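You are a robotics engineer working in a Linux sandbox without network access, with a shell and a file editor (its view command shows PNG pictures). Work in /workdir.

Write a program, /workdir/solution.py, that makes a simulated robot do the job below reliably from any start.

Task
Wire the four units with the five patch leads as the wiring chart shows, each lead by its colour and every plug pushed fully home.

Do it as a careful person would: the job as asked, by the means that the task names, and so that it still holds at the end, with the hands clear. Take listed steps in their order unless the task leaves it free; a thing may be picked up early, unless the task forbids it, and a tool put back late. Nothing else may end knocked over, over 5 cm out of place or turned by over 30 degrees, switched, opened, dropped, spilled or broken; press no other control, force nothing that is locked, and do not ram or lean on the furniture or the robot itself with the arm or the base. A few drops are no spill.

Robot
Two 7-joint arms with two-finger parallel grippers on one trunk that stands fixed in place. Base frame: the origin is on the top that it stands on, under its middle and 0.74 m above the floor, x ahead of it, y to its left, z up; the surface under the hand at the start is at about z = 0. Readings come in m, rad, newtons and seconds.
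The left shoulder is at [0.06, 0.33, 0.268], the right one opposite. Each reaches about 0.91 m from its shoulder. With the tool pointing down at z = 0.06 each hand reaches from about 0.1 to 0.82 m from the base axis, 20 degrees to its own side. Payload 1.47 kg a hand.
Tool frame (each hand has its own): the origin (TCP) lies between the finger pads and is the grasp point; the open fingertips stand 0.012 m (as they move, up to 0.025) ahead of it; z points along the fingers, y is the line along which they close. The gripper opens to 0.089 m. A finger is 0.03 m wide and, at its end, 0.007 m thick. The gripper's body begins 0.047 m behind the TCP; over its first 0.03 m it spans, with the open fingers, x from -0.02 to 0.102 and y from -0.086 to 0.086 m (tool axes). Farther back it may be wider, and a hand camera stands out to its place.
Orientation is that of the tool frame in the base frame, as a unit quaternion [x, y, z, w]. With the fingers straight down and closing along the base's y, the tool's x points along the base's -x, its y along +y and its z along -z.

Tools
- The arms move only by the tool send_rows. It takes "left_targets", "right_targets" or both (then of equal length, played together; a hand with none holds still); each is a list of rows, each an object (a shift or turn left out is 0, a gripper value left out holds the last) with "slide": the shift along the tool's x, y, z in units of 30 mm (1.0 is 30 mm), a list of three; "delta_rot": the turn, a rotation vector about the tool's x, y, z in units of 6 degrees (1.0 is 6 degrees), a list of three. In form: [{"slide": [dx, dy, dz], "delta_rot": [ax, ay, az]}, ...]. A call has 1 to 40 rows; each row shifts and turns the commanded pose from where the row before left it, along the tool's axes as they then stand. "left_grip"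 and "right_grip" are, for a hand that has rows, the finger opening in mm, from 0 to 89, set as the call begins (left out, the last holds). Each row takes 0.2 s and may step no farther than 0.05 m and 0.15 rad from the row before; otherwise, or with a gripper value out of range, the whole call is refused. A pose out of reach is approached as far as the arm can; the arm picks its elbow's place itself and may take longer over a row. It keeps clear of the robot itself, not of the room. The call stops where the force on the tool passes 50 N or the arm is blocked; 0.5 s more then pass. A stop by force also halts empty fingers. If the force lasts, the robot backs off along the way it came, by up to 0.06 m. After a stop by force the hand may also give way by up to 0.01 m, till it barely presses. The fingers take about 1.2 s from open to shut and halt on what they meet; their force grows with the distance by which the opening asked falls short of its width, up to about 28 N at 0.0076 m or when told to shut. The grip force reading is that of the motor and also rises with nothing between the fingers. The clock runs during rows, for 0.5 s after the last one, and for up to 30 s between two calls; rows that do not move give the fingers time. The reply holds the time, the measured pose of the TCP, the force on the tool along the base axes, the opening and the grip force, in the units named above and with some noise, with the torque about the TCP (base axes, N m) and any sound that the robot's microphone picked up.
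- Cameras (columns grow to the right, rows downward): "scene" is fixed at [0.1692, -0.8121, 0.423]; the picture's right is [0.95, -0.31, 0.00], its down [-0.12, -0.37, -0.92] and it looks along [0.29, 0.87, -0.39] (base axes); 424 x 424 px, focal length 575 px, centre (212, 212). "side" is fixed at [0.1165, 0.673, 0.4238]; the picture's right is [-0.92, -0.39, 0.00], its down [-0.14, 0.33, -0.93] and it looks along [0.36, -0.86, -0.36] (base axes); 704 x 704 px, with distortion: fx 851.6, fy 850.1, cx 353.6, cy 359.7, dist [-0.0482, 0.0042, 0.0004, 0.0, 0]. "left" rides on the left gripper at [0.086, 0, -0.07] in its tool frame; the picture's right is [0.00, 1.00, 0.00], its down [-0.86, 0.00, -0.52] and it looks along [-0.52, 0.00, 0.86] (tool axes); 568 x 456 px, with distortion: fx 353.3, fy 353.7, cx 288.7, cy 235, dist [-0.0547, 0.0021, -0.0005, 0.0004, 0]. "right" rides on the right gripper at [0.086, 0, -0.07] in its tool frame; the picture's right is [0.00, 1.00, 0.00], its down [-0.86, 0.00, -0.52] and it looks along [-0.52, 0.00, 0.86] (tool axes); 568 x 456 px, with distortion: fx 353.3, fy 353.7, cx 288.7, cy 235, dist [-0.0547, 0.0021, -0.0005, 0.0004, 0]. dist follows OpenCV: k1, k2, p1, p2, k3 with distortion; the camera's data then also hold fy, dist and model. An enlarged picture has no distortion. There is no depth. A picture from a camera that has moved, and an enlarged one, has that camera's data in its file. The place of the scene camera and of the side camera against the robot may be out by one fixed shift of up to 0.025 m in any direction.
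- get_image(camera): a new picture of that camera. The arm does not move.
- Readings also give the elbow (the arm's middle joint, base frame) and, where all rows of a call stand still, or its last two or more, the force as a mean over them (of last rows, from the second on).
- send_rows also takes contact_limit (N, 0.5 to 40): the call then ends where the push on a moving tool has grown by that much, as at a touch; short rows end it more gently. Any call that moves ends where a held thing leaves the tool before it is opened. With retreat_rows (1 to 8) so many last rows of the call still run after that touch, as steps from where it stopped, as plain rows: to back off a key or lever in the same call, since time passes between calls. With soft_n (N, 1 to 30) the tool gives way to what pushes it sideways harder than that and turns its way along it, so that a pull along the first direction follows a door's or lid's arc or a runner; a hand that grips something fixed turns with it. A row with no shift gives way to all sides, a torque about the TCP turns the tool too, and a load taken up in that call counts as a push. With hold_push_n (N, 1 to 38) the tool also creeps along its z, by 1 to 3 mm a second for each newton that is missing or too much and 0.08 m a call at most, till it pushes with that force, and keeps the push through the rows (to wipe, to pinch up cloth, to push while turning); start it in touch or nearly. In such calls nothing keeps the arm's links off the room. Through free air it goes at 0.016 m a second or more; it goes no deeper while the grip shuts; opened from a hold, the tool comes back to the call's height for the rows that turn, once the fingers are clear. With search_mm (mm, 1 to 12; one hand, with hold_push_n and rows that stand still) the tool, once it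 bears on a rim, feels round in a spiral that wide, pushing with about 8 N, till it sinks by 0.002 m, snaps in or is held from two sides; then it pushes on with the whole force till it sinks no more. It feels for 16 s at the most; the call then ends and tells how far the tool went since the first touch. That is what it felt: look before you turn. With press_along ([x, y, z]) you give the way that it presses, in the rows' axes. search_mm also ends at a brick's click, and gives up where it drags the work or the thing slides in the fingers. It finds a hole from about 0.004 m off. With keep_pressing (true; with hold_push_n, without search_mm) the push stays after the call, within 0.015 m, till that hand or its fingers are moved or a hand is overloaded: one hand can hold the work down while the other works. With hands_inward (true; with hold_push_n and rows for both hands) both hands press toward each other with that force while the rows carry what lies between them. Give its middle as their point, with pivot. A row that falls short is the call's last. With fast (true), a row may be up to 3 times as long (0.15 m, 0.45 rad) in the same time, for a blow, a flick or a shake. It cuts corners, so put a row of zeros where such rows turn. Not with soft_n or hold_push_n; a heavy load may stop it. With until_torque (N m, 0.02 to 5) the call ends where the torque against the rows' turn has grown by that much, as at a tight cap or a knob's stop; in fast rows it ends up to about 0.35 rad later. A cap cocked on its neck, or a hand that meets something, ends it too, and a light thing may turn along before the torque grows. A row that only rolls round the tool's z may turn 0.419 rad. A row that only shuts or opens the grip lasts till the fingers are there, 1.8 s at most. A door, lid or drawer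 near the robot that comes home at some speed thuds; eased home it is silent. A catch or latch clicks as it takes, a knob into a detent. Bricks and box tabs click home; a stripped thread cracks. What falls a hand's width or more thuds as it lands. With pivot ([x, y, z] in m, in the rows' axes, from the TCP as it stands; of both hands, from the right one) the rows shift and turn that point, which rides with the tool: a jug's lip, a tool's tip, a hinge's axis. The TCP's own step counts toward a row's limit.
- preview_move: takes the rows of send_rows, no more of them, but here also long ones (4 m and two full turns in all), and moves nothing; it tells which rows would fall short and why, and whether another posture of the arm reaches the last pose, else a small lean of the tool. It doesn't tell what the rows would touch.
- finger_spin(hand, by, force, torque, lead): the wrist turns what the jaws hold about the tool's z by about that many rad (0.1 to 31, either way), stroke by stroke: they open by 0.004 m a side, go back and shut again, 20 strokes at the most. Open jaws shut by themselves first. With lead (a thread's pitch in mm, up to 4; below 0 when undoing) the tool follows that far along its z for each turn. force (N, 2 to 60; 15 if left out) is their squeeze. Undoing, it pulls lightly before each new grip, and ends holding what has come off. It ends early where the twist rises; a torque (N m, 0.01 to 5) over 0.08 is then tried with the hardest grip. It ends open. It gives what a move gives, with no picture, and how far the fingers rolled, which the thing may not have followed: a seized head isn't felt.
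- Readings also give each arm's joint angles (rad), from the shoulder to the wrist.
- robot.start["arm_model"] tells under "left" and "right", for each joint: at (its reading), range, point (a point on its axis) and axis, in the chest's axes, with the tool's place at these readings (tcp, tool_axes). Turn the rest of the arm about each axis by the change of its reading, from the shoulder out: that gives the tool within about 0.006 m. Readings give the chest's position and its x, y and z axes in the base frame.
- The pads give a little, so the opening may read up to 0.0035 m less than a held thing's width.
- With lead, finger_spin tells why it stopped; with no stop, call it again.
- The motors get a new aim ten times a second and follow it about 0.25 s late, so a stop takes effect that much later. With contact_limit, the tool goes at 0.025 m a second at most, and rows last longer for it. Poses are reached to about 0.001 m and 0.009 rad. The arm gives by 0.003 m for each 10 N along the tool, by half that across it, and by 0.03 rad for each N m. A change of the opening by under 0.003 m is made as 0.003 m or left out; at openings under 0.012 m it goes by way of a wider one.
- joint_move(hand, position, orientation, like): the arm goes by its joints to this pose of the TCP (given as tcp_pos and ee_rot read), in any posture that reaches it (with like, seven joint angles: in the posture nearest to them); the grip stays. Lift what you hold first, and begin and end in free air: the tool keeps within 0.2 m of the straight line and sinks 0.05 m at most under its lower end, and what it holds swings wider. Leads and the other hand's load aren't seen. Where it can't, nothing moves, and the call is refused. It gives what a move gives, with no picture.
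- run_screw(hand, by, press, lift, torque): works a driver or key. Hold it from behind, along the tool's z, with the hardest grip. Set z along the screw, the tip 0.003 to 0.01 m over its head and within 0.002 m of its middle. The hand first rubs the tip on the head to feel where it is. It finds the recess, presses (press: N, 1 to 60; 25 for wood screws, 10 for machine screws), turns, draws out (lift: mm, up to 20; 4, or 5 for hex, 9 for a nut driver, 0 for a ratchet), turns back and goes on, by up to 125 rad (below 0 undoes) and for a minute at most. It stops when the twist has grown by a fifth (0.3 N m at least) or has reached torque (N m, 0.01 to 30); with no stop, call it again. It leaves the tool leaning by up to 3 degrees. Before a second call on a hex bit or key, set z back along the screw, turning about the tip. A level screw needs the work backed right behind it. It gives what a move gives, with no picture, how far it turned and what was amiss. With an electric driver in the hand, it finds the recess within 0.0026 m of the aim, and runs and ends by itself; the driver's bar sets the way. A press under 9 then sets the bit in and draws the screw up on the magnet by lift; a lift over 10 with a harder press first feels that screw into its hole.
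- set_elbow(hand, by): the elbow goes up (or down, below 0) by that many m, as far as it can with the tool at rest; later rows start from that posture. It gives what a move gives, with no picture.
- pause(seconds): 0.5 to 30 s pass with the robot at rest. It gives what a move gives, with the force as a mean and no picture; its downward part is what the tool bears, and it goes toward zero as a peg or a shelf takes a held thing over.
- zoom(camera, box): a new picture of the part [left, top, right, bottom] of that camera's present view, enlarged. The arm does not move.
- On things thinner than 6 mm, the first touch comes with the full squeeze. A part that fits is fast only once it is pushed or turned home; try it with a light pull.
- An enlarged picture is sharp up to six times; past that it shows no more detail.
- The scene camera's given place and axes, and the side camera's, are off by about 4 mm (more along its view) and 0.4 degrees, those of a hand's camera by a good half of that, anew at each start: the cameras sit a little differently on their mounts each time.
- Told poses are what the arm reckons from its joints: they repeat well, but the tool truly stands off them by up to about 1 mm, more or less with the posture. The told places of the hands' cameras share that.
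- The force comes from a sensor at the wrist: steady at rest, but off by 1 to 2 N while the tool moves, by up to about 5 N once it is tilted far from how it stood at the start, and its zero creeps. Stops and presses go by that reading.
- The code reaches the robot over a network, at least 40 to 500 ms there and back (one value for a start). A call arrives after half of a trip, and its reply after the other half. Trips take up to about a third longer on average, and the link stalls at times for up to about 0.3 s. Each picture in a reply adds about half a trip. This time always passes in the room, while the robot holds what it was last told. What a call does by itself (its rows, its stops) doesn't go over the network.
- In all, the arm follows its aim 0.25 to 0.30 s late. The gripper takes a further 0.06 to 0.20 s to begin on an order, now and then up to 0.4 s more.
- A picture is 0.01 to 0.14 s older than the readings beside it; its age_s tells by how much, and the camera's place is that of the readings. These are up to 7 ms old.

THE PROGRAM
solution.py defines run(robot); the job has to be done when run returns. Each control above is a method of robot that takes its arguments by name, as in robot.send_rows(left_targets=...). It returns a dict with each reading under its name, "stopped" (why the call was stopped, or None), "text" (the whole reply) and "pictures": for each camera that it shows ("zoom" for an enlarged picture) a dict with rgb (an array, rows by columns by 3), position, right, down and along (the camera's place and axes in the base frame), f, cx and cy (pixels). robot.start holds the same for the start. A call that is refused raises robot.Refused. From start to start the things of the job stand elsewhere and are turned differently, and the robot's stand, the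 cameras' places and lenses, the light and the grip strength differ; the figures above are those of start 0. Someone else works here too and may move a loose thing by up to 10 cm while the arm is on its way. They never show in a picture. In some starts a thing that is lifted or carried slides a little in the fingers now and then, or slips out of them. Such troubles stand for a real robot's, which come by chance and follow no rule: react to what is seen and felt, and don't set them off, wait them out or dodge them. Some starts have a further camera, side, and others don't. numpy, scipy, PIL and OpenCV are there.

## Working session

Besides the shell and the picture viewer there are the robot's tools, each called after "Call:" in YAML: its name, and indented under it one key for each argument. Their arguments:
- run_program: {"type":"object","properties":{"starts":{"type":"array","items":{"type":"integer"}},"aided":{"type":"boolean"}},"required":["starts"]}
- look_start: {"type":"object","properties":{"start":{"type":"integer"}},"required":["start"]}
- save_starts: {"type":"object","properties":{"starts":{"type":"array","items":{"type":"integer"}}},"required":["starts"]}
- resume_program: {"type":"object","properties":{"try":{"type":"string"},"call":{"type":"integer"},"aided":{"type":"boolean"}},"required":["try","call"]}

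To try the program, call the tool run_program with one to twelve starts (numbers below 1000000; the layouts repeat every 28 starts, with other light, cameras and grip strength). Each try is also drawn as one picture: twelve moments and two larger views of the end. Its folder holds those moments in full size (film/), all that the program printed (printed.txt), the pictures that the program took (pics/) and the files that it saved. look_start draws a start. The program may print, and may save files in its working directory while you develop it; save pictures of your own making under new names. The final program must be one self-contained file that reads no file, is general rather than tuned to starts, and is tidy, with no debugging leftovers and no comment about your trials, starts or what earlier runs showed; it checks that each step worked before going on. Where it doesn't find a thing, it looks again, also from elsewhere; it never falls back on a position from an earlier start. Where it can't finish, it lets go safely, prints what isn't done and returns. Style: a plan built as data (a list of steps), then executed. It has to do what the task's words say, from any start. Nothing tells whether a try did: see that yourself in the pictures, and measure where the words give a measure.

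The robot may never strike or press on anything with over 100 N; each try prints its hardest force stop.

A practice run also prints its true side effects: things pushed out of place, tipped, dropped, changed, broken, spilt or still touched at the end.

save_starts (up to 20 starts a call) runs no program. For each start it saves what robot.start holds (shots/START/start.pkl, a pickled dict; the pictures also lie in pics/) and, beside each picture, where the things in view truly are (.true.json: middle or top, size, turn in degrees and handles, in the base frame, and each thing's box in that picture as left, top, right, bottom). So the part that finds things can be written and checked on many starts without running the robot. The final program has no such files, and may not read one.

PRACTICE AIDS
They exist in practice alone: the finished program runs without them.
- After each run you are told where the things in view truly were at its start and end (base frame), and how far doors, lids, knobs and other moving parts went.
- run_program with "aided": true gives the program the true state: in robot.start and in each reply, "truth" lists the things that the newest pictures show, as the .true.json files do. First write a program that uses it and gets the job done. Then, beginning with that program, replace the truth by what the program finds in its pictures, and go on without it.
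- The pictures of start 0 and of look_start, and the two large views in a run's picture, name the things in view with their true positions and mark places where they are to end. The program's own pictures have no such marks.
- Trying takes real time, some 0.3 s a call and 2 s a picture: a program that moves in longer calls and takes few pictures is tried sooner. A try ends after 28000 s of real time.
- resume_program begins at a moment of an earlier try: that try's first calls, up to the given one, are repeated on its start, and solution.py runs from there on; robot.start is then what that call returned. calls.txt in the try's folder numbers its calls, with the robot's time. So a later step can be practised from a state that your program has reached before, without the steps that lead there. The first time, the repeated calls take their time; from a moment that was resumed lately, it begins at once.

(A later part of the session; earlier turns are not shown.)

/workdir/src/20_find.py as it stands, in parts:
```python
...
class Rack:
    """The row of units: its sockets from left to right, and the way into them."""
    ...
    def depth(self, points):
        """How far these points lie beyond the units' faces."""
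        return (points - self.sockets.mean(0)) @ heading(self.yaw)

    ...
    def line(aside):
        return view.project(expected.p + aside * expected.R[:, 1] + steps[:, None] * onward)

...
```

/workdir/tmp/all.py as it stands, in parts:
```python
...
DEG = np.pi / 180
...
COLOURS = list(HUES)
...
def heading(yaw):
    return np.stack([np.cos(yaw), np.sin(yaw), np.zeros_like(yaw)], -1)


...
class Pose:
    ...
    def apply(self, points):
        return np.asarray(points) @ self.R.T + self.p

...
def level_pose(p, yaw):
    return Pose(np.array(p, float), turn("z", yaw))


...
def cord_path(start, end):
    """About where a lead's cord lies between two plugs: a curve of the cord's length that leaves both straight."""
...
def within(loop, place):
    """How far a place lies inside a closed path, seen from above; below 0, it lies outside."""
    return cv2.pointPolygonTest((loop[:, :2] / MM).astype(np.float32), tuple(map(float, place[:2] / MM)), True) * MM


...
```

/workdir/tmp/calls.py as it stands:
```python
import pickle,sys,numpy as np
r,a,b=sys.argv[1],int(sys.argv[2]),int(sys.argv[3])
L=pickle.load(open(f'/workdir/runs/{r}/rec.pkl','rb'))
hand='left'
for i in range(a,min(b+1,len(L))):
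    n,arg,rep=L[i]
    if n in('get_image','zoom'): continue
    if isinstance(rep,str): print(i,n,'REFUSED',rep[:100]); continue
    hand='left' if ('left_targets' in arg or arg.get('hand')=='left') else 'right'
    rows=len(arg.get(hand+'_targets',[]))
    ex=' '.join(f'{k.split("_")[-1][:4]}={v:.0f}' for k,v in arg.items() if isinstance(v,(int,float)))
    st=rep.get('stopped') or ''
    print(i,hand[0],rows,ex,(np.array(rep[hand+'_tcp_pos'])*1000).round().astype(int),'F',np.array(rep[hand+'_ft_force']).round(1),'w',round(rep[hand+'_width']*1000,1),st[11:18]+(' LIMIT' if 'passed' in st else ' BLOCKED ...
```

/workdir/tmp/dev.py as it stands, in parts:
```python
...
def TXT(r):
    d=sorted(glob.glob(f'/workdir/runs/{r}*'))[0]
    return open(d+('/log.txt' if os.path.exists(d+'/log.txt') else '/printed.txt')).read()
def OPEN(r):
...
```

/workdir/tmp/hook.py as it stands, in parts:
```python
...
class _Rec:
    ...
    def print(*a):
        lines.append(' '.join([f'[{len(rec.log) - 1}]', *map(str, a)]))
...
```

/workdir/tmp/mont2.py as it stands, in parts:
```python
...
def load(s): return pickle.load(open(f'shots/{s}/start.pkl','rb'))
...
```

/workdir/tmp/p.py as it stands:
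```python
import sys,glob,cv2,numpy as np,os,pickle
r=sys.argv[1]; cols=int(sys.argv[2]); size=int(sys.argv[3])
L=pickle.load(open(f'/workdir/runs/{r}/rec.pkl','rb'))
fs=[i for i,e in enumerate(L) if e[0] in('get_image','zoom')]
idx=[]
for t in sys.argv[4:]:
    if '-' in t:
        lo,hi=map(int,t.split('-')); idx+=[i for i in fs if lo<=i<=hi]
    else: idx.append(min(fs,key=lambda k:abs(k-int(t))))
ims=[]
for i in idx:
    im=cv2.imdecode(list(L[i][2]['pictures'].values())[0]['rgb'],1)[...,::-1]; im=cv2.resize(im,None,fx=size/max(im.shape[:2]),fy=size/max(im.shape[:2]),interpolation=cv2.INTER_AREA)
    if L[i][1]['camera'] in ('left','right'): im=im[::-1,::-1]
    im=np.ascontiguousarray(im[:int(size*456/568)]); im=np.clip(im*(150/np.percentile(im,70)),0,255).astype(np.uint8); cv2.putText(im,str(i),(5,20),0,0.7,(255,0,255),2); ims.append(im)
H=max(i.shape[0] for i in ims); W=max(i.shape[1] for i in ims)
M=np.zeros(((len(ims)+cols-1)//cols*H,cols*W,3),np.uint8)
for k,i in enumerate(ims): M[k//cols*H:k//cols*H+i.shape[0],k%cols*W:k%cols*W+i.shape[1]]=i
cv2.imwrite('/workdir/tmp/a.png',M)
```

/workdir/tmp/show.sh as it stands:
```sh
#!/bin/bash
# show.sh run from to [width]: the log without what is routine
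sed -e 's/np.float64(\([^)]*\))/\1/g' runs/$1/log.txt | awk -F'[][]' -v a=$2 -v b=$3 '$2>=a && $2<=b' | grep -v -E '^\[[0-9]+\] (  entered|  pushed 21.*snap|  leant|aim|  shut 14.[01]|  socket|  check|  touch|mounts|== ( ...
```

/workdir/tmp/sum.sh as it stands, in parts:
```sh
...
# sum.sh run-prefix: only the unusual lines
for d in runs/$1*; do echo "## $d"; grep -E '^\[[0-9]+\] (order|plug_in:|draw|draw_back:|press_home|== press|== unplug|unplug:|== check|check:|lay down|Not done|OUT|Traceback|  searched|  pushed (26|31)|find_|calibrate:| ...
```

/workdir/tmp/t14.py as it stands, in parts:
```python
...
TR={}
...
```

View /workdir/tmp/a.png

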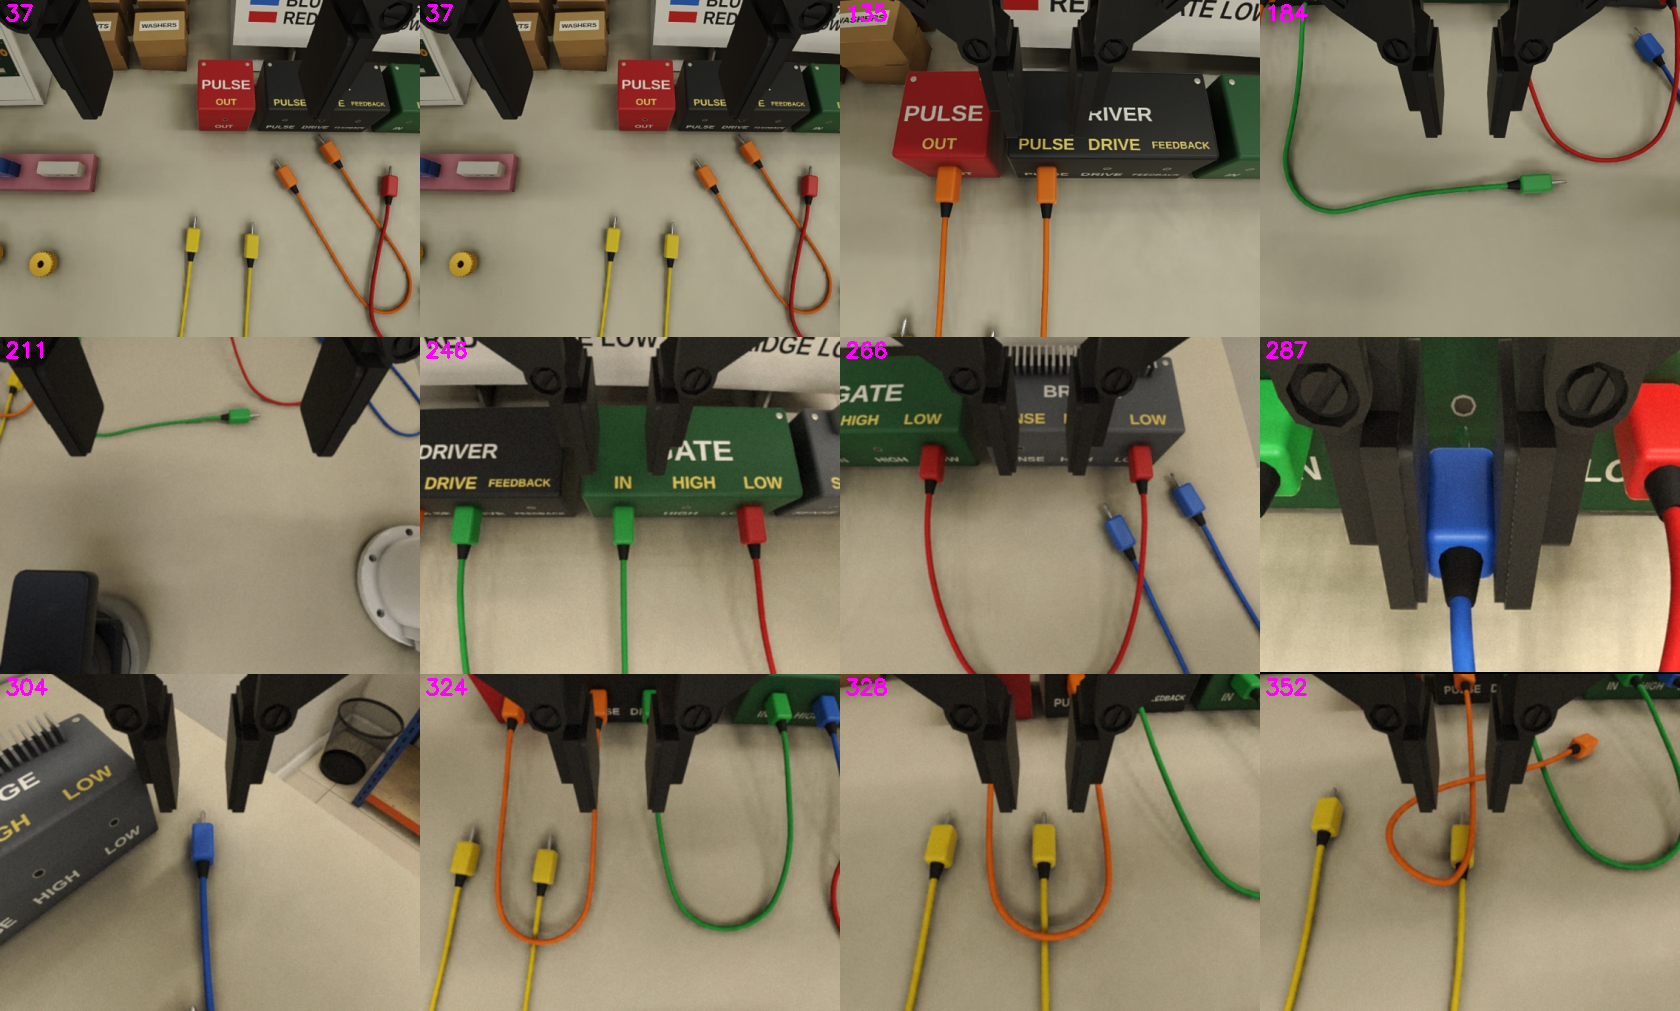

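```bash
cd /workdir && cat tmp/t14.py; ls shots | head -40 | tr '\n' ' '; ls shots/0 shots/0/pics; grep -n -E '^[A-Z_]+ =' src/10_vision.py src/00* ; python3 -c "
import json
d=json.load(open('shots/0/pics/000_scene.true.json'))
for t in (d if isinstance(d,list) else d['things']): print(str(t)[:260])
" 2>&1 | head -40
```

```text
exec(open('/workdir/tmp/dev.py').read())
import json
TR={}
for s in range(28):
    things={}
    for f in glob.glob(f'/workdir/shots/{s}/pics/*.true.json'):
        for t in json.load(open(f))['things']:
            things[(t['name'],tuple(t.get('centre',())))]=t
    TR[s]=list(things.values())
if __name__=='__main__':
    print(set(t['name'] for t in TR[0]))
    for s in range(28):
        o=f'{s:2d} '
        for c in ('yellow','orange','red','green','blue'):
            ps=sorted([t for t in TR[s] if t['name']==c+' patch plug'],key=lambda t:-t['centre'][1])
            ld=[t for t in TR[s] if t['name']==c+' patch lead']
            o+=c[0]+''.join(f"({p['centre'][0]*1000:.0f},{p['centre'][1]*1000:.0f},{p['yaw']+90:.0f}{'' if p['centre'][2]<0.0085 else '^%.0f'%(p['centre'][2]*1000)})" for p in ps)+(f"t{ld[0]['top_z']*1000:.0f} " if ld else ' ')
        print(o)
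0 1 10 11 12 13 14 15 16 17 18 19 2 20 21 22 23 24 25 26 27 3 4 5 6 7 8 9 shots/0:
pics
start.pkl

shots/0/pics:
000_left.json
000_left.png
000_left.true.json
000_right.json
000_right.png
000_right.true.json
000_scene.json
000_scene.png
000_scene.true.json
000_side.json
000_side.png
000_side.true.json
src/10_vision.py:18:MM = 1e-3
src/10_vision.py:19:DEG = np.pi / 180
src/10_vision.py:20:UP = np.array([0.0, 0.0, 1.0])
src/10_vision.py:21:SIDE = {"left": 1, "right": -1}
src/10_vision.py:24:HUES = {"red": (-14, 10), "orange": (15, 36), "yellow": (44, 66), "green": (115, 160), "blue": (205, 240)}
src/10_vision.py:25:COLOURS = list(HUES)
src/10_vision.py:26:DARK = len(COLOURS)
src/10_vision.py:27:PLAIN = DARK + 1
src/10_vision.py:28:HIDDEN = -1
src/10_vision.py:31:BODY_HALF = np.array([13.0, 7.0, 7.0]) * MM
src/10_vision.py:32:BODY_ROUND = 2.5 * MM
src/10_vision.py:33:BODY_DIAGONAL = 19.5 * MM
src/10_vision.py:34:PIN_LENGTH = 14 * MM
src/10_vision.py:35:BOOT_END = -23 * MM
src/10_vision.py:36:BOOT_RADII = (4.45 * MM, 2.8 * MM)
src/10_vision.py:37:CORD_RADIUS = 2 * MM
src/10_vision.py:38:CORD_LENGTH = 0.36
src/10_vision.py:41:SOCKET_HEIGHT = 36 * MM
src/10_vision.py:42:RING_RADIUS = 2.5 * MM
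src/10_vision.py:43:UNIT_HEIGHT = 58 * MM
src/10_vision.py:44:UNIT_DEPTH = 75 * MM
src/10_vision.py:45:UNIT_MARGIN = 31 * MM
src/10_vision.py:48:CAMERA_MOUNT = np.array([0.0854, 0.0, -0.0696])
src/10_vision.py:49:CAMERA_AXES = np.array([[0.0, 1.0, 0.0], [-0.8561, 0.0, -0.5168], [-0.5168, 0.0, 0.8561]])
src/10_vision.py:50:FINGER_HALF = 15 * MM
src/10_vision.py:51:OPEN_TIP = 11.3 * MM
src/10_vision.py:52:SHUT_TIP = 25.2 * MM
src/10_vision.py:143:BODY = body_points()
src/10_vision.py:144:ROLLED_BODY = BODY @ turn("x", 45 * DEG)
src/10_vision.py:145:BOOT = np.vstack([ring_points(-BODY_HALF[0], BOOT_RADII[0]), ring_points(BOOT_END, BOOT_RADII[1])])
src/10_vision.py:146:PIN_TIP = np.array([BODY_HALF[0] + PIN_LENGTH, 0, 0])
{'name': 'orange patch lead', 'centre': [0.298, 0.093, 0.003], 'corners': [[0.23, 0.11, 0.002], [0.229, 0.067, 0.002], [0.379, 0.06, 0.007], [0.395, 0.124, 0.007]], 'top_z': 0.007, 'box': [75, 207, 171, 237]}
{'name': 'orange patch plug', 'centre': [0.419, 0.118, 0.007], 'size': [0.014, 0.014, 0.047], 'yaw': -104.0, 'tilt': 90, 'foot_top_z': [0.0, 0.014], 'box': [171, 203, 198, 212]}
{'name': 'orange patch plug', 'centre': [0.403, 0.054, 0.007], 'size': [0.014, 0.014, 0.047], 'yaw': -104.0, 'tilt': 90, 'foot_top_z': [0.0, 0.014], 'box': [170, 217, 200, 227]}
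{'name': 'green patch lead', 'centre': [0.254, -0.092, 0.003], 'corners': [[0.185, -0.077, 0.002], [0.312, -0.168, 0.007], [0.347, -0.112, 0.007], [0.21, -0.037, 0.002]], 'top_z': 0.007, 'box': [60, 262, 178, 297]}
{'name': 'green patch plug', 'centre': [0.368, -0.124, 0.007], 'size': [0.014, 0.014, 0.047], 'yaw': -122.0, 'tilt': 90, 'foot_top_z': [0.0, 0.014], 'box': [178, 267, 212, 281]}
{'name': 'green patch plug', 'centre': [0.333, -0.18, 0.007], 'size': [0.014, 0.014, 0.047], 'yaw': -122.0, 'tilt': 90, 'foot_top_z': [0.0, 0.014], 'box': [163, 290, 200, 305]}
{'name': 'yellow patch lead', 'centre': [0.238, 0.158, 0.003], 'corners': [[0.171, 0.175, 0.002], [0.175, 0.128, 0.002], [0.331, 0.133, 0.007], [0.325, 0.199, 0.007]], 'top_z': 0.007, 'box': [38, 197, 135, 226]}
{'name': 'yellow patch plug', 'centre': [0.349, 0.201, 0.007], 'size': [0.014, 0.014, 0.047], 'yaw': -85.0, 'tilt': 90, 'foot_top_z': [0.0, 0.014], 'box': [125, 191, 150, 201]}
{'name': 'yellow patch plug', 'centre': [0.355, 0.135, 0.007], 'size': [0.014, 0.014, 0.047], 'yaw': -85.0, 'tilt': 90, 'foot_top_z': [0.0, 0.014], 'box': [135, 203, 161, 213]}
{'name': 'blue patch lead', 'centre': [0.27, -0.319, 0.003], 'corners': [[0.201, -0.311, 0.002], [0.211, -0.357, 0.002], [0.365, -0.332, 0.007], [0.351, -0.267, 0.007]], 'top_z': 0.007, 'box': [90, 331, 246, 413]}
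{'name': 'blue patch plug', 'centre': [0.374, -0.262, 0.007], 'size': [0.014, 0.014, 0.047], 'yaw': -77.0, 'tilt': 90, 'foot_top_z': [0.0, 0.014], 'box': [213, 317, 249, 336]}
{'name': 'blue patch plug', 'centre': [0.389, -0.326, 0.007], 'size': [0.014, 0.014, 0.047], 'yaw': -77.0, 'tilt': 90, 'foot_top_z': [0.0, 0.014], 'box': [244, 345, 281, 366]}
{'name': 'red patch lead', 'centre': [0.318, -0.121, 0.009], 'corners': [[0.253, -0.113, 0.006], [0.279, -0.172, 0.011], [0.412, -0.117, 0.007], [0.386, -0.056, 0.007]], 'top_z': 0.016, 'box': [112, 250, 223, 300]}
{'name': 'red patch plug', 'centre': [0.409, -0.046, 0.007], 'size': [0.014, 0.014, 0.047], 'yaw': -67.0, 'tilt': 90, 'foot_top_z': [0.0, 0.014], 'box': [194, 240, 219, 254]}
{'name': 'red patch plug', 'centre': [0.434, -0.107, 0.007], 'size': [0.014, 0.014, 0.047], 'yaw': -67.0, 'tilt': 90, 'foot_top_z': [0.0, 0.014], 'box': [222, 255, 247, 270]}
{'name': 'wiring chart', 'centre': [0.647, -0.05, 0.148], 'size': [0.42, 0.19, 0.295], 'yaw': -90.0, 'tilt': 0, 'foot_top_z': [0.0, 0.295], 'box': [253, 35, 424, 305]}grep: src/00*: No such file or directory
```

```bash
cd /workdir && cat > tmp/t20.py <<'E'
exec(open('/workdir/tmp/t14.py').read().split("if __name__")[0])
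names=set(t['name'] for s in TR for t in TR[s]); print([n for n in names if 'patch' not in n])
BGR={'red':(0,0,220),'orange':(0,140,255),'yellow':(0,200,210),'green':(0,160,0),'blue':(220,80,0)}
S=460
def px(p): return (int((0.42-p[1])*S),int((0.52-p[0])*S))
tiles=[]
for s in range(28):
    im=np.full((int(0.55*S),int(0.9*S),3),255,np.uint8)
    dx=-0.05 if s==6 else 0; dy=-0.05 if s in(23,25) else 0
    ys=np.array([0.178,0.108,0.064,0.020,-0.044,-0.088,-0.131,-0.196,-0.240,-0.283])+dy
    wir='orange orange green yellow green blue red yellow blue red'.split()
    for c in BGR:
        a,b=[level_pose(np.array([0.447+dx,y,0.036]),0) for y,w in zip(ys,wir) if w==c]
        cv2.polylines(im,[np.array([px(p) for p in cord_path(a,b)])],False,tuple(int(255-(255-v)*0.35) for v in BGR[c]),1,cv2.LINE_AA)
    for t in sorted(TR[s],key=lambda t:t.get('top_z',0)):
        if 'patch lead' in t['name']:
            c=t['name'].split()[0]
            ps=[level_pose(np.array(q['centre'])-0.0035*heading((q['yaw']+90)*DEG),(q['yaw']+90)*DEG) for q in TR[s] if q['name']==c+' patch plug']
            if len(ps)==2:
                cv2.polylines(im,[np.array([px(p) for p in cord_path(*ps)])],False,BGR[c],2,cv2.LINE_AA)
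            for p in ps: cv2.line(im,px(p.apply([-0.013,0,0])),px(p.apply([0.013,0,0])),BGR[c],6)
        elif 'patch' not in t['name'] and 'centre' in t and t['centre'][0]<0.47:
            cv2.circle(im,px(t['centre']),int(max(t.get('size',[0.03,0.03])[:2])/2*S),(120,120,120),1)
    for y in(0.33,-0.33): cv2.circle(im,px((0.06,y)),int(0.07*S),(0,0,0),1); cv2.circle(im,px((0.06,y)),int(0.22*S),(200,200,200),1)
    cv2.line(im,px((0.46+dx,0.21+dy)),px((0.46+dx,-0.314+dy)),(0,0,0),2)
    cv2.putText(im,str(s),(4,18),0,0.6,(0,0,0),2); cv2.rectangle(im,(0,0),(im.shape[1]-1,im.shape[0]-1),(150,150,150),1)
    tiles.append(im)
cv2.imwrite('/workdir/tmp/a.png',np.vstack([np.hstack(tiles[k:k+4]) for k in range(0,28,4)]))
E
python3 tmp/t20.py
```

```text
['wiring chart', 'small parts carton']
```

View /workdir/tmp/a.png

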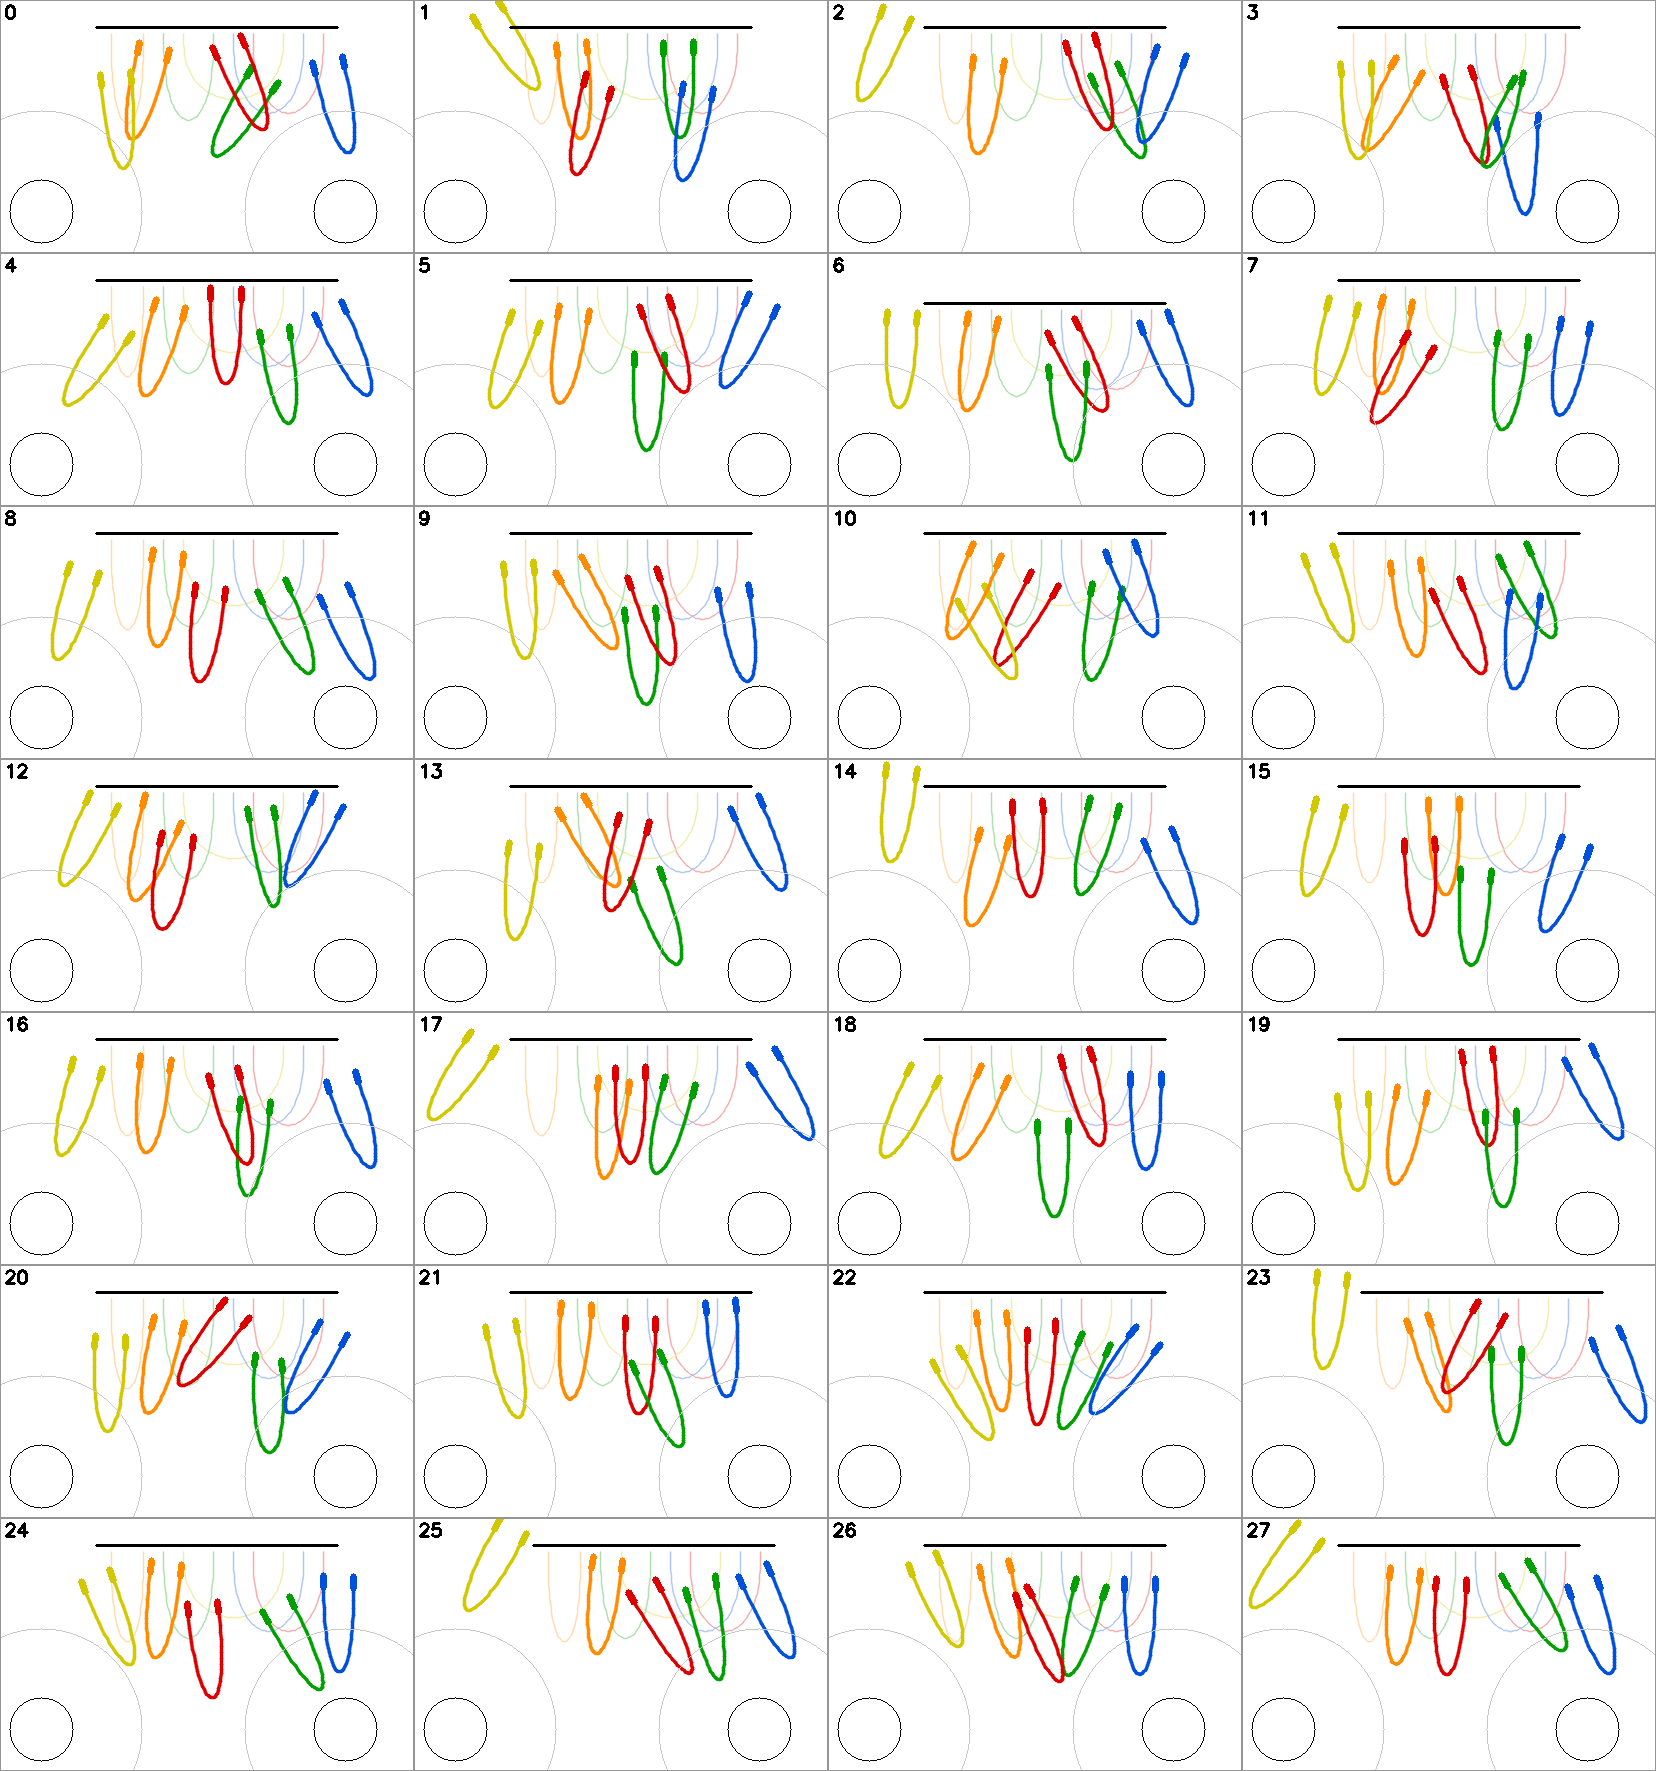

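View /workdir/shots/13/pics/000_scene.png

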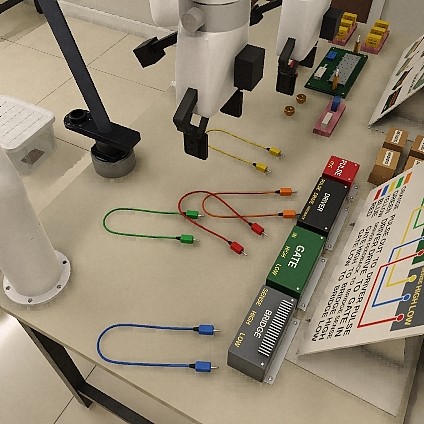

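```bash
cd /workdir && tmp/show.sh 018_start7 172 445 150 | grep -v -E 'drawn|== |out of reach'| cut -c1-130; python3 tmp/calls.py 018_start7 179 185;python3 tmp/calls.py 018_start7 366 370; python3 tmp/p.py 018_start7 4 420 35 50 92 175 177 200 224 245 360 364 386 410
```

```text
[175] loose r(304 7 6 -31)(331 79 6 -30) y(394 168 7 -13)(410 232 6 -10)
[177] take red [304.    7.    6.4] -31 pitch 0 again [-0.2  0.2 -0. ] 1.00
[180] plug_in: the lead caught on something
[194] loose r(332 79 4 -28)(289 17 5 -31) y(411 234 5 -14)(395 169 6 -14)
[198] loose r(288 17 6 -31)(331 79 6 -28) y(409 231 7 -12)(394 168 7 -13)
[200] take red [288.1  17.5   6.3] -31 pitch 2 again [-0.5  0.  -0. ] 1.00
[200]   grasp [6.0, 22.0, 1.5] entry [0, 12] sweep 0.34 plain 1.29
[207] lay down at [ 241. -203.    7.] 0.005
[215] loose r(262 -13 6 31)(241 -203 7 -0) y(394 168 7 -14)(410 232 7 -12)
[219] loose r(269 -177 9 -3)(262 -13 6 31) y(394 168 7 -14)(410 232 7 -12)
[221] take red [ 269.2 -176.7    9.2] -3 pitch 2 again [ 0.5  0.1 -0. ] 1.00
[221]   grasp [14.0, 22.0, 1.5] entry [0, 0]  0.06 plain 0.19
[239] loose r(255 -24 7 91) y(393 168 7 -12)(410 231 6 -10)
[242] take red [255.2 -23.9   6.8] 91 pitch 6 again [ 0.7 -0.6 -0. ] 0.98
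[242]   grasp [6.0, 22.0, 1.5] entry [34, 0]  0.50 plain 1.90
[263] loose y(411 233 5 -14)(395 169 5 -14)
[265] take yellow [395.1 169.    5.4] -14 pitch 1 again [ 0.5 -0.1  0. ] 0.94
[265]   grasp [6.0, 22.0, 5.0] entry [0, -12] sweep 0.93 plain 1.90
[272] lay down at [231. -50.   7.] 0.003
[280] loose y(377 149 6 18)(231 -50 7 -0)
[285] loose y(238 -50 11 -23)(377 149 6 18)
[287] take yellow [237.6 -50.   10.8] -23 pitch -18 again [ 0.2 -0.2  0. ] 1.00
[307] loose y(354 113 8 74)
[309] take yellow [354.  113.2   8.4] 74 pitch -4 again [ 0.1  0.1 -0. ] 0.89
[358] loose g(359 -191 6 -80)
[362] loose g(360 -190 6 -80)
[364] take green [ 359.5 -190.4    6. ] -80 pitch -2 again [ 0.4 -0.8 -0. ] 0.98
[367] plug_in: the lead caught on something
[380] loose g(354 -133 7 -84)
[384] loose g(354 -133 8 -84)
[386] take green [ 354.1 -132.8    8. ] -84 pitch -10 again [ 0.2  0.1 -0. ] 0.82
[386]   grasp [4.0, 17.5, 1.5] entry [34, 0]  0.64 plain 2.60
[389] plug_in: the lead caught on something
[402] loose g(354 -120 7 -93)
[406] loose g(354 -120 8 -88)
[408] take green [ 354.3 -120.     8. ] -88 pitch -7 again [ 0.8 -1.9 -0. ] 0.74
[408]   grasp [4.0, 22.0, 5.0] entry [24, -12] sweep 0.58 plain 2.60
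[413] plug_in: the lead caught on something
[426] loose g(356 -103 9 -93)
[430] loose g(356 -102 8 -92)
[432] draw green [278.  27.   2.] [308.  15.   2.] [-110.   -0.    0.] right
[442] loose g(357 -89 9 -84)
[444] take green [356.6 -88.7   8.9] -84 pitch -12 again [ 0.7 -0.3 -0. ] 1.00
[444]   grasp [10.0, 22.0, 1.5] entry [0, 0]  0.03 plain 0.03
179 r 1 grip=0 [299  10  27] F [ 0.  -0.6  0.4] w 14.0  
180 r 10 limi=5 [285  21  94] F [ 4.4 -0.1 -1.2] w 14.0 row 7 ( 
181 r 14 limi=3 [283  20  27] F [ 1.2 -0.2  0.8] w 14.0 row 14  
182 r 1 grip=50 [284  21  27] F [ 3.4 -0.7  0.8] w 50.8  
183 r 3 limi=8 [288  19 100] F [ 5.8 -0.2 -1.6] w 50.4 row 3 ( 
184 r 12  [ 273 -380  249] F [ 0.5 -0.7  0.2] w 49.9  pop
185 r 0  [ 270 -379  250] F [ 0.4 -0.3  0.2] w 49.9  
366 r 1 grip=0 [ 359 -184   28] F [ 0.5 -0.2 -0.3] w 14.0  
367 r 26 limi=5 [376 -90 110] F [ 0.8 -1.1 -1. ] w 14.0 row 13  
368 r 17 limi=3 [376 -90  36] F [ 0.2 -0.9  0.7] w 14.0 row 17  
369 r 1 grip=50 [375 -90  34] F [-2.7 -0.2 -1.9] w 49.7  
370 r 2 limi=8 [376 -91 111] F [ 0.6 -0.1 -0.4] w 49.9  
```

View /workdir/tmp/a.png

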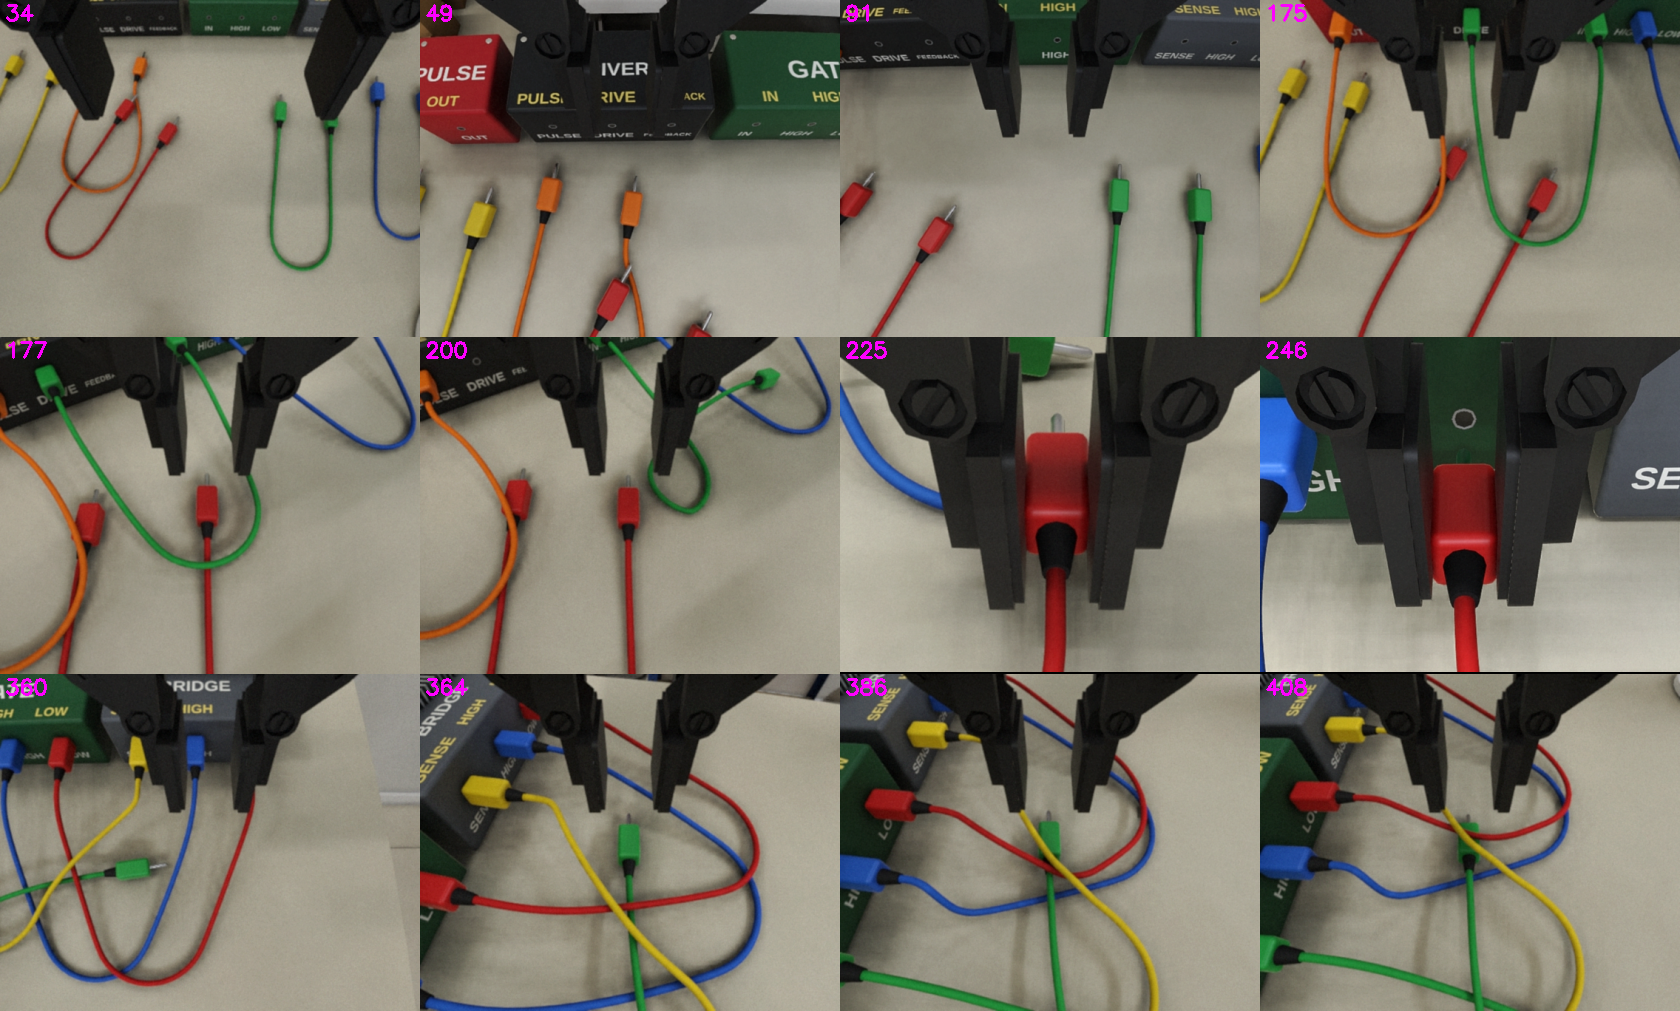

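```bash
cd /workdir && cat > tmp/t21.py <<'E'
exec(open('/workdir/tmp/dev.py').read())
import re
wir='orange orange green yellow green blue red yellow blue red'.split()
for r in sorted(glob.glob('/workdir/runs/01[4578]_*')):
    if not os.path.exists(r+'/log.txt') or '017' in r: continue
    lines=open(r+'/log.txt').read().replace('np.float64','').split('\n')
    rack=[l for l in lines if '] rack' in l][0]
    nums=[float(x) for x in re.findall(r'-?\d+\.?\d*',rack.split('rack')[1])]
    R=Rack(np.c_[np.full(10,nums[0]),nums[2:12],np.full(10,36)]/1000,0.0)
    seated=set(); out=[]
    for k,l in enumerate(lines):
        m=re.match(r'\[(\d+)\] take (\w+) \[\s*(\S+)\s+(\S+)',l)
        s=re.match(r'\[\d+\]   socket (\d)',l)
        if s: seated.add(int(s[1]))
        if '== check' in l: break
        if m:
            p=np.array([float(m[3]),float(m[4]),7])/1000
            rest=list(itertools.takewhile(lambda x:'] ==' not in x,lines[k+1:]))
            if not any('shut' in x for x in rest): res='none'
            else: res=([x.split(': ')[1][:16] for x in rest if 'plug_in:' in x]+['ok'])[0]
            for c in COLOURS:
                ss=[i for i in range(10) if wir[i]==c]
                if c!=m[2] and all(i in seated for i in ss):
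                    w=within(cord_path(*map(R.seat,ss)),p)
                    if w>0.0: out.append(f'{m[2][0]}in{c[0]}@{m[1]}(d{-R.depth(p)*1000:.0f},w{w*1000:.0f}):{res}')
    print(r[-11:],' '.join(out))
E
python3 tmp/t21.py
```

```text
/014_start1 
014_start12 
014_start17 
/014_start3 
015_start14 ring@211(d145,w20):ok
/015_start2 ginr@205(d118,w12):ok ginb@205(d118,w53):ok ginr@233(d39,w26):ok ginb@233(d39,w26):ok
015_start23 
015_start26 ginb@171(d82,w26):ok ginr@199(d46,w33):ok ginb@199(d46,w26):ok
018_start10 ring@193(d105,w24):the fingers shut ring@203(d120,w24):the lead caught  ring@227(d185,w8):the lead caught  ying@343(d133,w25):ok
018_start13 binr@252(d57,w10):none binr@260(d57,w10):none binr@268(d57,w10):none binr@283(d57,w10):ok yino@328(d139,w22):the lead caught  yino@352(d163,w5):none
018_start15 yino@289(d147,w2):the yellow plug 
018_start22 ginr@112(d119,w39):ok binr@133(d86,w38):ok oing@276(d153,w35):ok
018_start24 ring@212(d135,w14):ok yino@233(d164,w15):the lead caught  yino@256(d176,w16):ok
018_start25 ring@200(d109,w15):ok yino@261(d138,w5):ok
018_start26 ginb@187(d82,w26):ok ginr@216(d40,w27):none ginb@216(d40,w2):none ginr@228(d40,w26):none ginb@228(d40,w2):none ginr@240(d39,w26):none ginb@240(d39,w2):none ginr@255(d39,w26):ok ginb@255(d39,w26):ok ginr@269(d120,w40):the lead caught  ginb@269(d120,w39):the lead caught  yino@327(d124,w16):the lead caught  yino@372(d199,w7):ok
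018_start27 ring@196(d82,w18):ok
/018_start6 binr@181(d52,w22):ok binr@195(d120,w49):the blue plug is
/018_start7 ring@177(d158,w33):the lead caught  ring@200(d173,w20):ok yino@265(d66,w9):ok yino@309(d108,w3):ok
```

```bash
cd /workdir && cat > tmp/t22.py <<'E'
exec(open('/workdir/tmp/t14.py').read().split("if __name__")[0])
wir='orange orange green yellow green blue red yellow blue red'.split()
for s in range(28):
    dx=-0.05 if s==6 else 0; dy=-0.05 if s in(23,25) else 0
    ys=np.array([0.178,0.108,0.064,0.020,-0.044,-0.088,-0.131,-0.196,-0.240,-0.283])+dy
    F={c:cord_path(*[level_pose(np.array([0.447+dx,y,0.036]),0) for y,w in zip(ys,wir) if w==c]) for c in COLOURS}
    P={c:[np.array(q['centre'])-0.0035*heading((q['yaw']+90)*DEG) for q in TR[s] if q['name']==c+' patch plug'] for c in COLOURS}
    def inn(c,p): 
        return within(np.vstack([F[c][0]+[0.03,0,0],F[c],F[c][-1]+[0.03,0,0]]),p)>-0.015
    def moves(o): return [(c,p) for k,c in enumerate(o) for p in P[c] if any(inn(e,p) for e in o[:k])]
    def cost(o): return sum(1+(p[0]-0.22)/0.2 for c,p in moves(o))
    os_=sorted(itertools.permutations(COLOURS),key=cost)
    seen=[];out=[]
    for o in os_:
        m=''.join(sorted(c[0] for c,p in moves(o)))
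        if m not in seen: seen.append(m); out.append(''.join(c[0] for c in o)+':'+m+f'({cost(o):.1f})')
        if len(seen)==4: break
    print(s,'  '.join(out))
print({c:F[c][:,0].min().round(3) for c in F})
E
python3 tmp/t22.py
```

```text
0 ryobg:bgg(5.0)  bryog:ggr(5.3)  ogryb:bry(5.3)  gryob:bor(5.6)
1 ogbry:rr(3.1)  obryg:gg(4.0)  ogybr:brr(4.6)  gobry:orr(5.1)
2 ogryb:b(1.9)  groyb:bo(3.7)  ogybr:rr(4.0)  roygb:bgg(5.3)
3 ryogb:gg(3.2)  gryob:or(3.3)  ogryb:ry(3.4)  rygob:ggo(4.9)
4 ogryb:bry(5.4)  gryob:bor(5.7)  ogybr:rry(5.7)  gyobr:orr(6.0)
5 ryogb:(0.0)  ryobg:g(1.3)  roygb:y(1.7)  rygob:o(1.8)
6 ogryb:b(1.7)  ogbry:r(1.7)  rogyb:bg(2.9)  obrgy:gr(3.0)
7 yobrg:gg(3.1)  yogbr:grr(4.6)  ryogb:bgg(4.8)  ogybr:rry(4.9)
8 ogryb:r(1.6)  ogyrb:rr(3.1)  roygb:gg(3.2)  groyb:or(3.5)
9 ryogb:b(1.5)  bryog:r(1.8)  roygb:by(3.4)  rygob:bo(3.4)
10 bryog:gg(3.1)  ogbry:ry(3.2)  gbryo:or(3.6)  obryg:ggy(4.6)
11 ogbry:r(1.5)  ogbyr:rr(3.2)  gobry:or(3.4)  obryg:gg(3.9)
12 bryog:gg(3.8)  gyobr:orr(5.0)  ogybr:rry(5.2)  yobrg:ggr(5.4)
13 bryog:r(1.8)  ryogb:b(1.9)  obryg:ry(3.2)  roygb:by(3.4)
14 obryg:gg(3.9)  ogybr:rr(4.0)  roygb:bgg(5.5)  ogryb:brr(5.5)
15 obryg:(0.0)  oybrg:r(1.6)  roygb:b(1.6)  oygbr:rr(3.1)
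16 rogyb:g(1.5)  ogryb:r(1.7)  roygb:gg(3.0)  rgoyb:go(3.4)
17 ogryb:r(1.8)  roygb:gg(3.4)  ogyrb:rr(3.7)  obryg:ggr(5.2)
18 ryogb:b(1.8)  rygob:bo(3.5)  roygb:by(3.5)  yogbr:rr(4.0)
19 ogryb:by(3.5)  gryob:bo(3.5)  ogbry:ry(3.6)  gbryo:or(3.6)
20 ogryb:by(3.5)  ogbry:ry(3.5)  gryob:bo(3.6)  gbryo:or(3.7)
21 obrgy:gr(3.4)  ogybr:rr(3.7)  rogyb:bb(4.1)  obryg:ggr(4.7)
22 ogbry:ry(3.3)  gbryo:or(3.7)  obryg:ggy(4.8)  ogryb:bry(5.1)
23 rogyb:g(1.5)  ogryb:r(2.0)  roygb:gg(3.1)  obrgy:gr(3.4)
24 ogbry:ry(3.4)  gbryo:or(3.4)  obryg:ggy(4.9)  oygbr:rry(4.9)
25 ogbry:r(1.6)  ogybr:rr(3.4)  ogryb:br(3.4)  obryg:gg(3.5)
26 gyobr:orr(5.3)  ogybr:rry(5.4)  brygo:ggo(5.5)  obryg:ggy(5.5)
27 ogryb:r(1.8)  ogyrb:rr(3.6)  groyb:or(3.7)  roygb:gg(3.8)
{'red': np.float64(0.274), 'orange': np.float64(0.252), 'yellow': np.float64(0.304), 'green': np.float64(0.259), 'blue': np.float64(0.274)}
```

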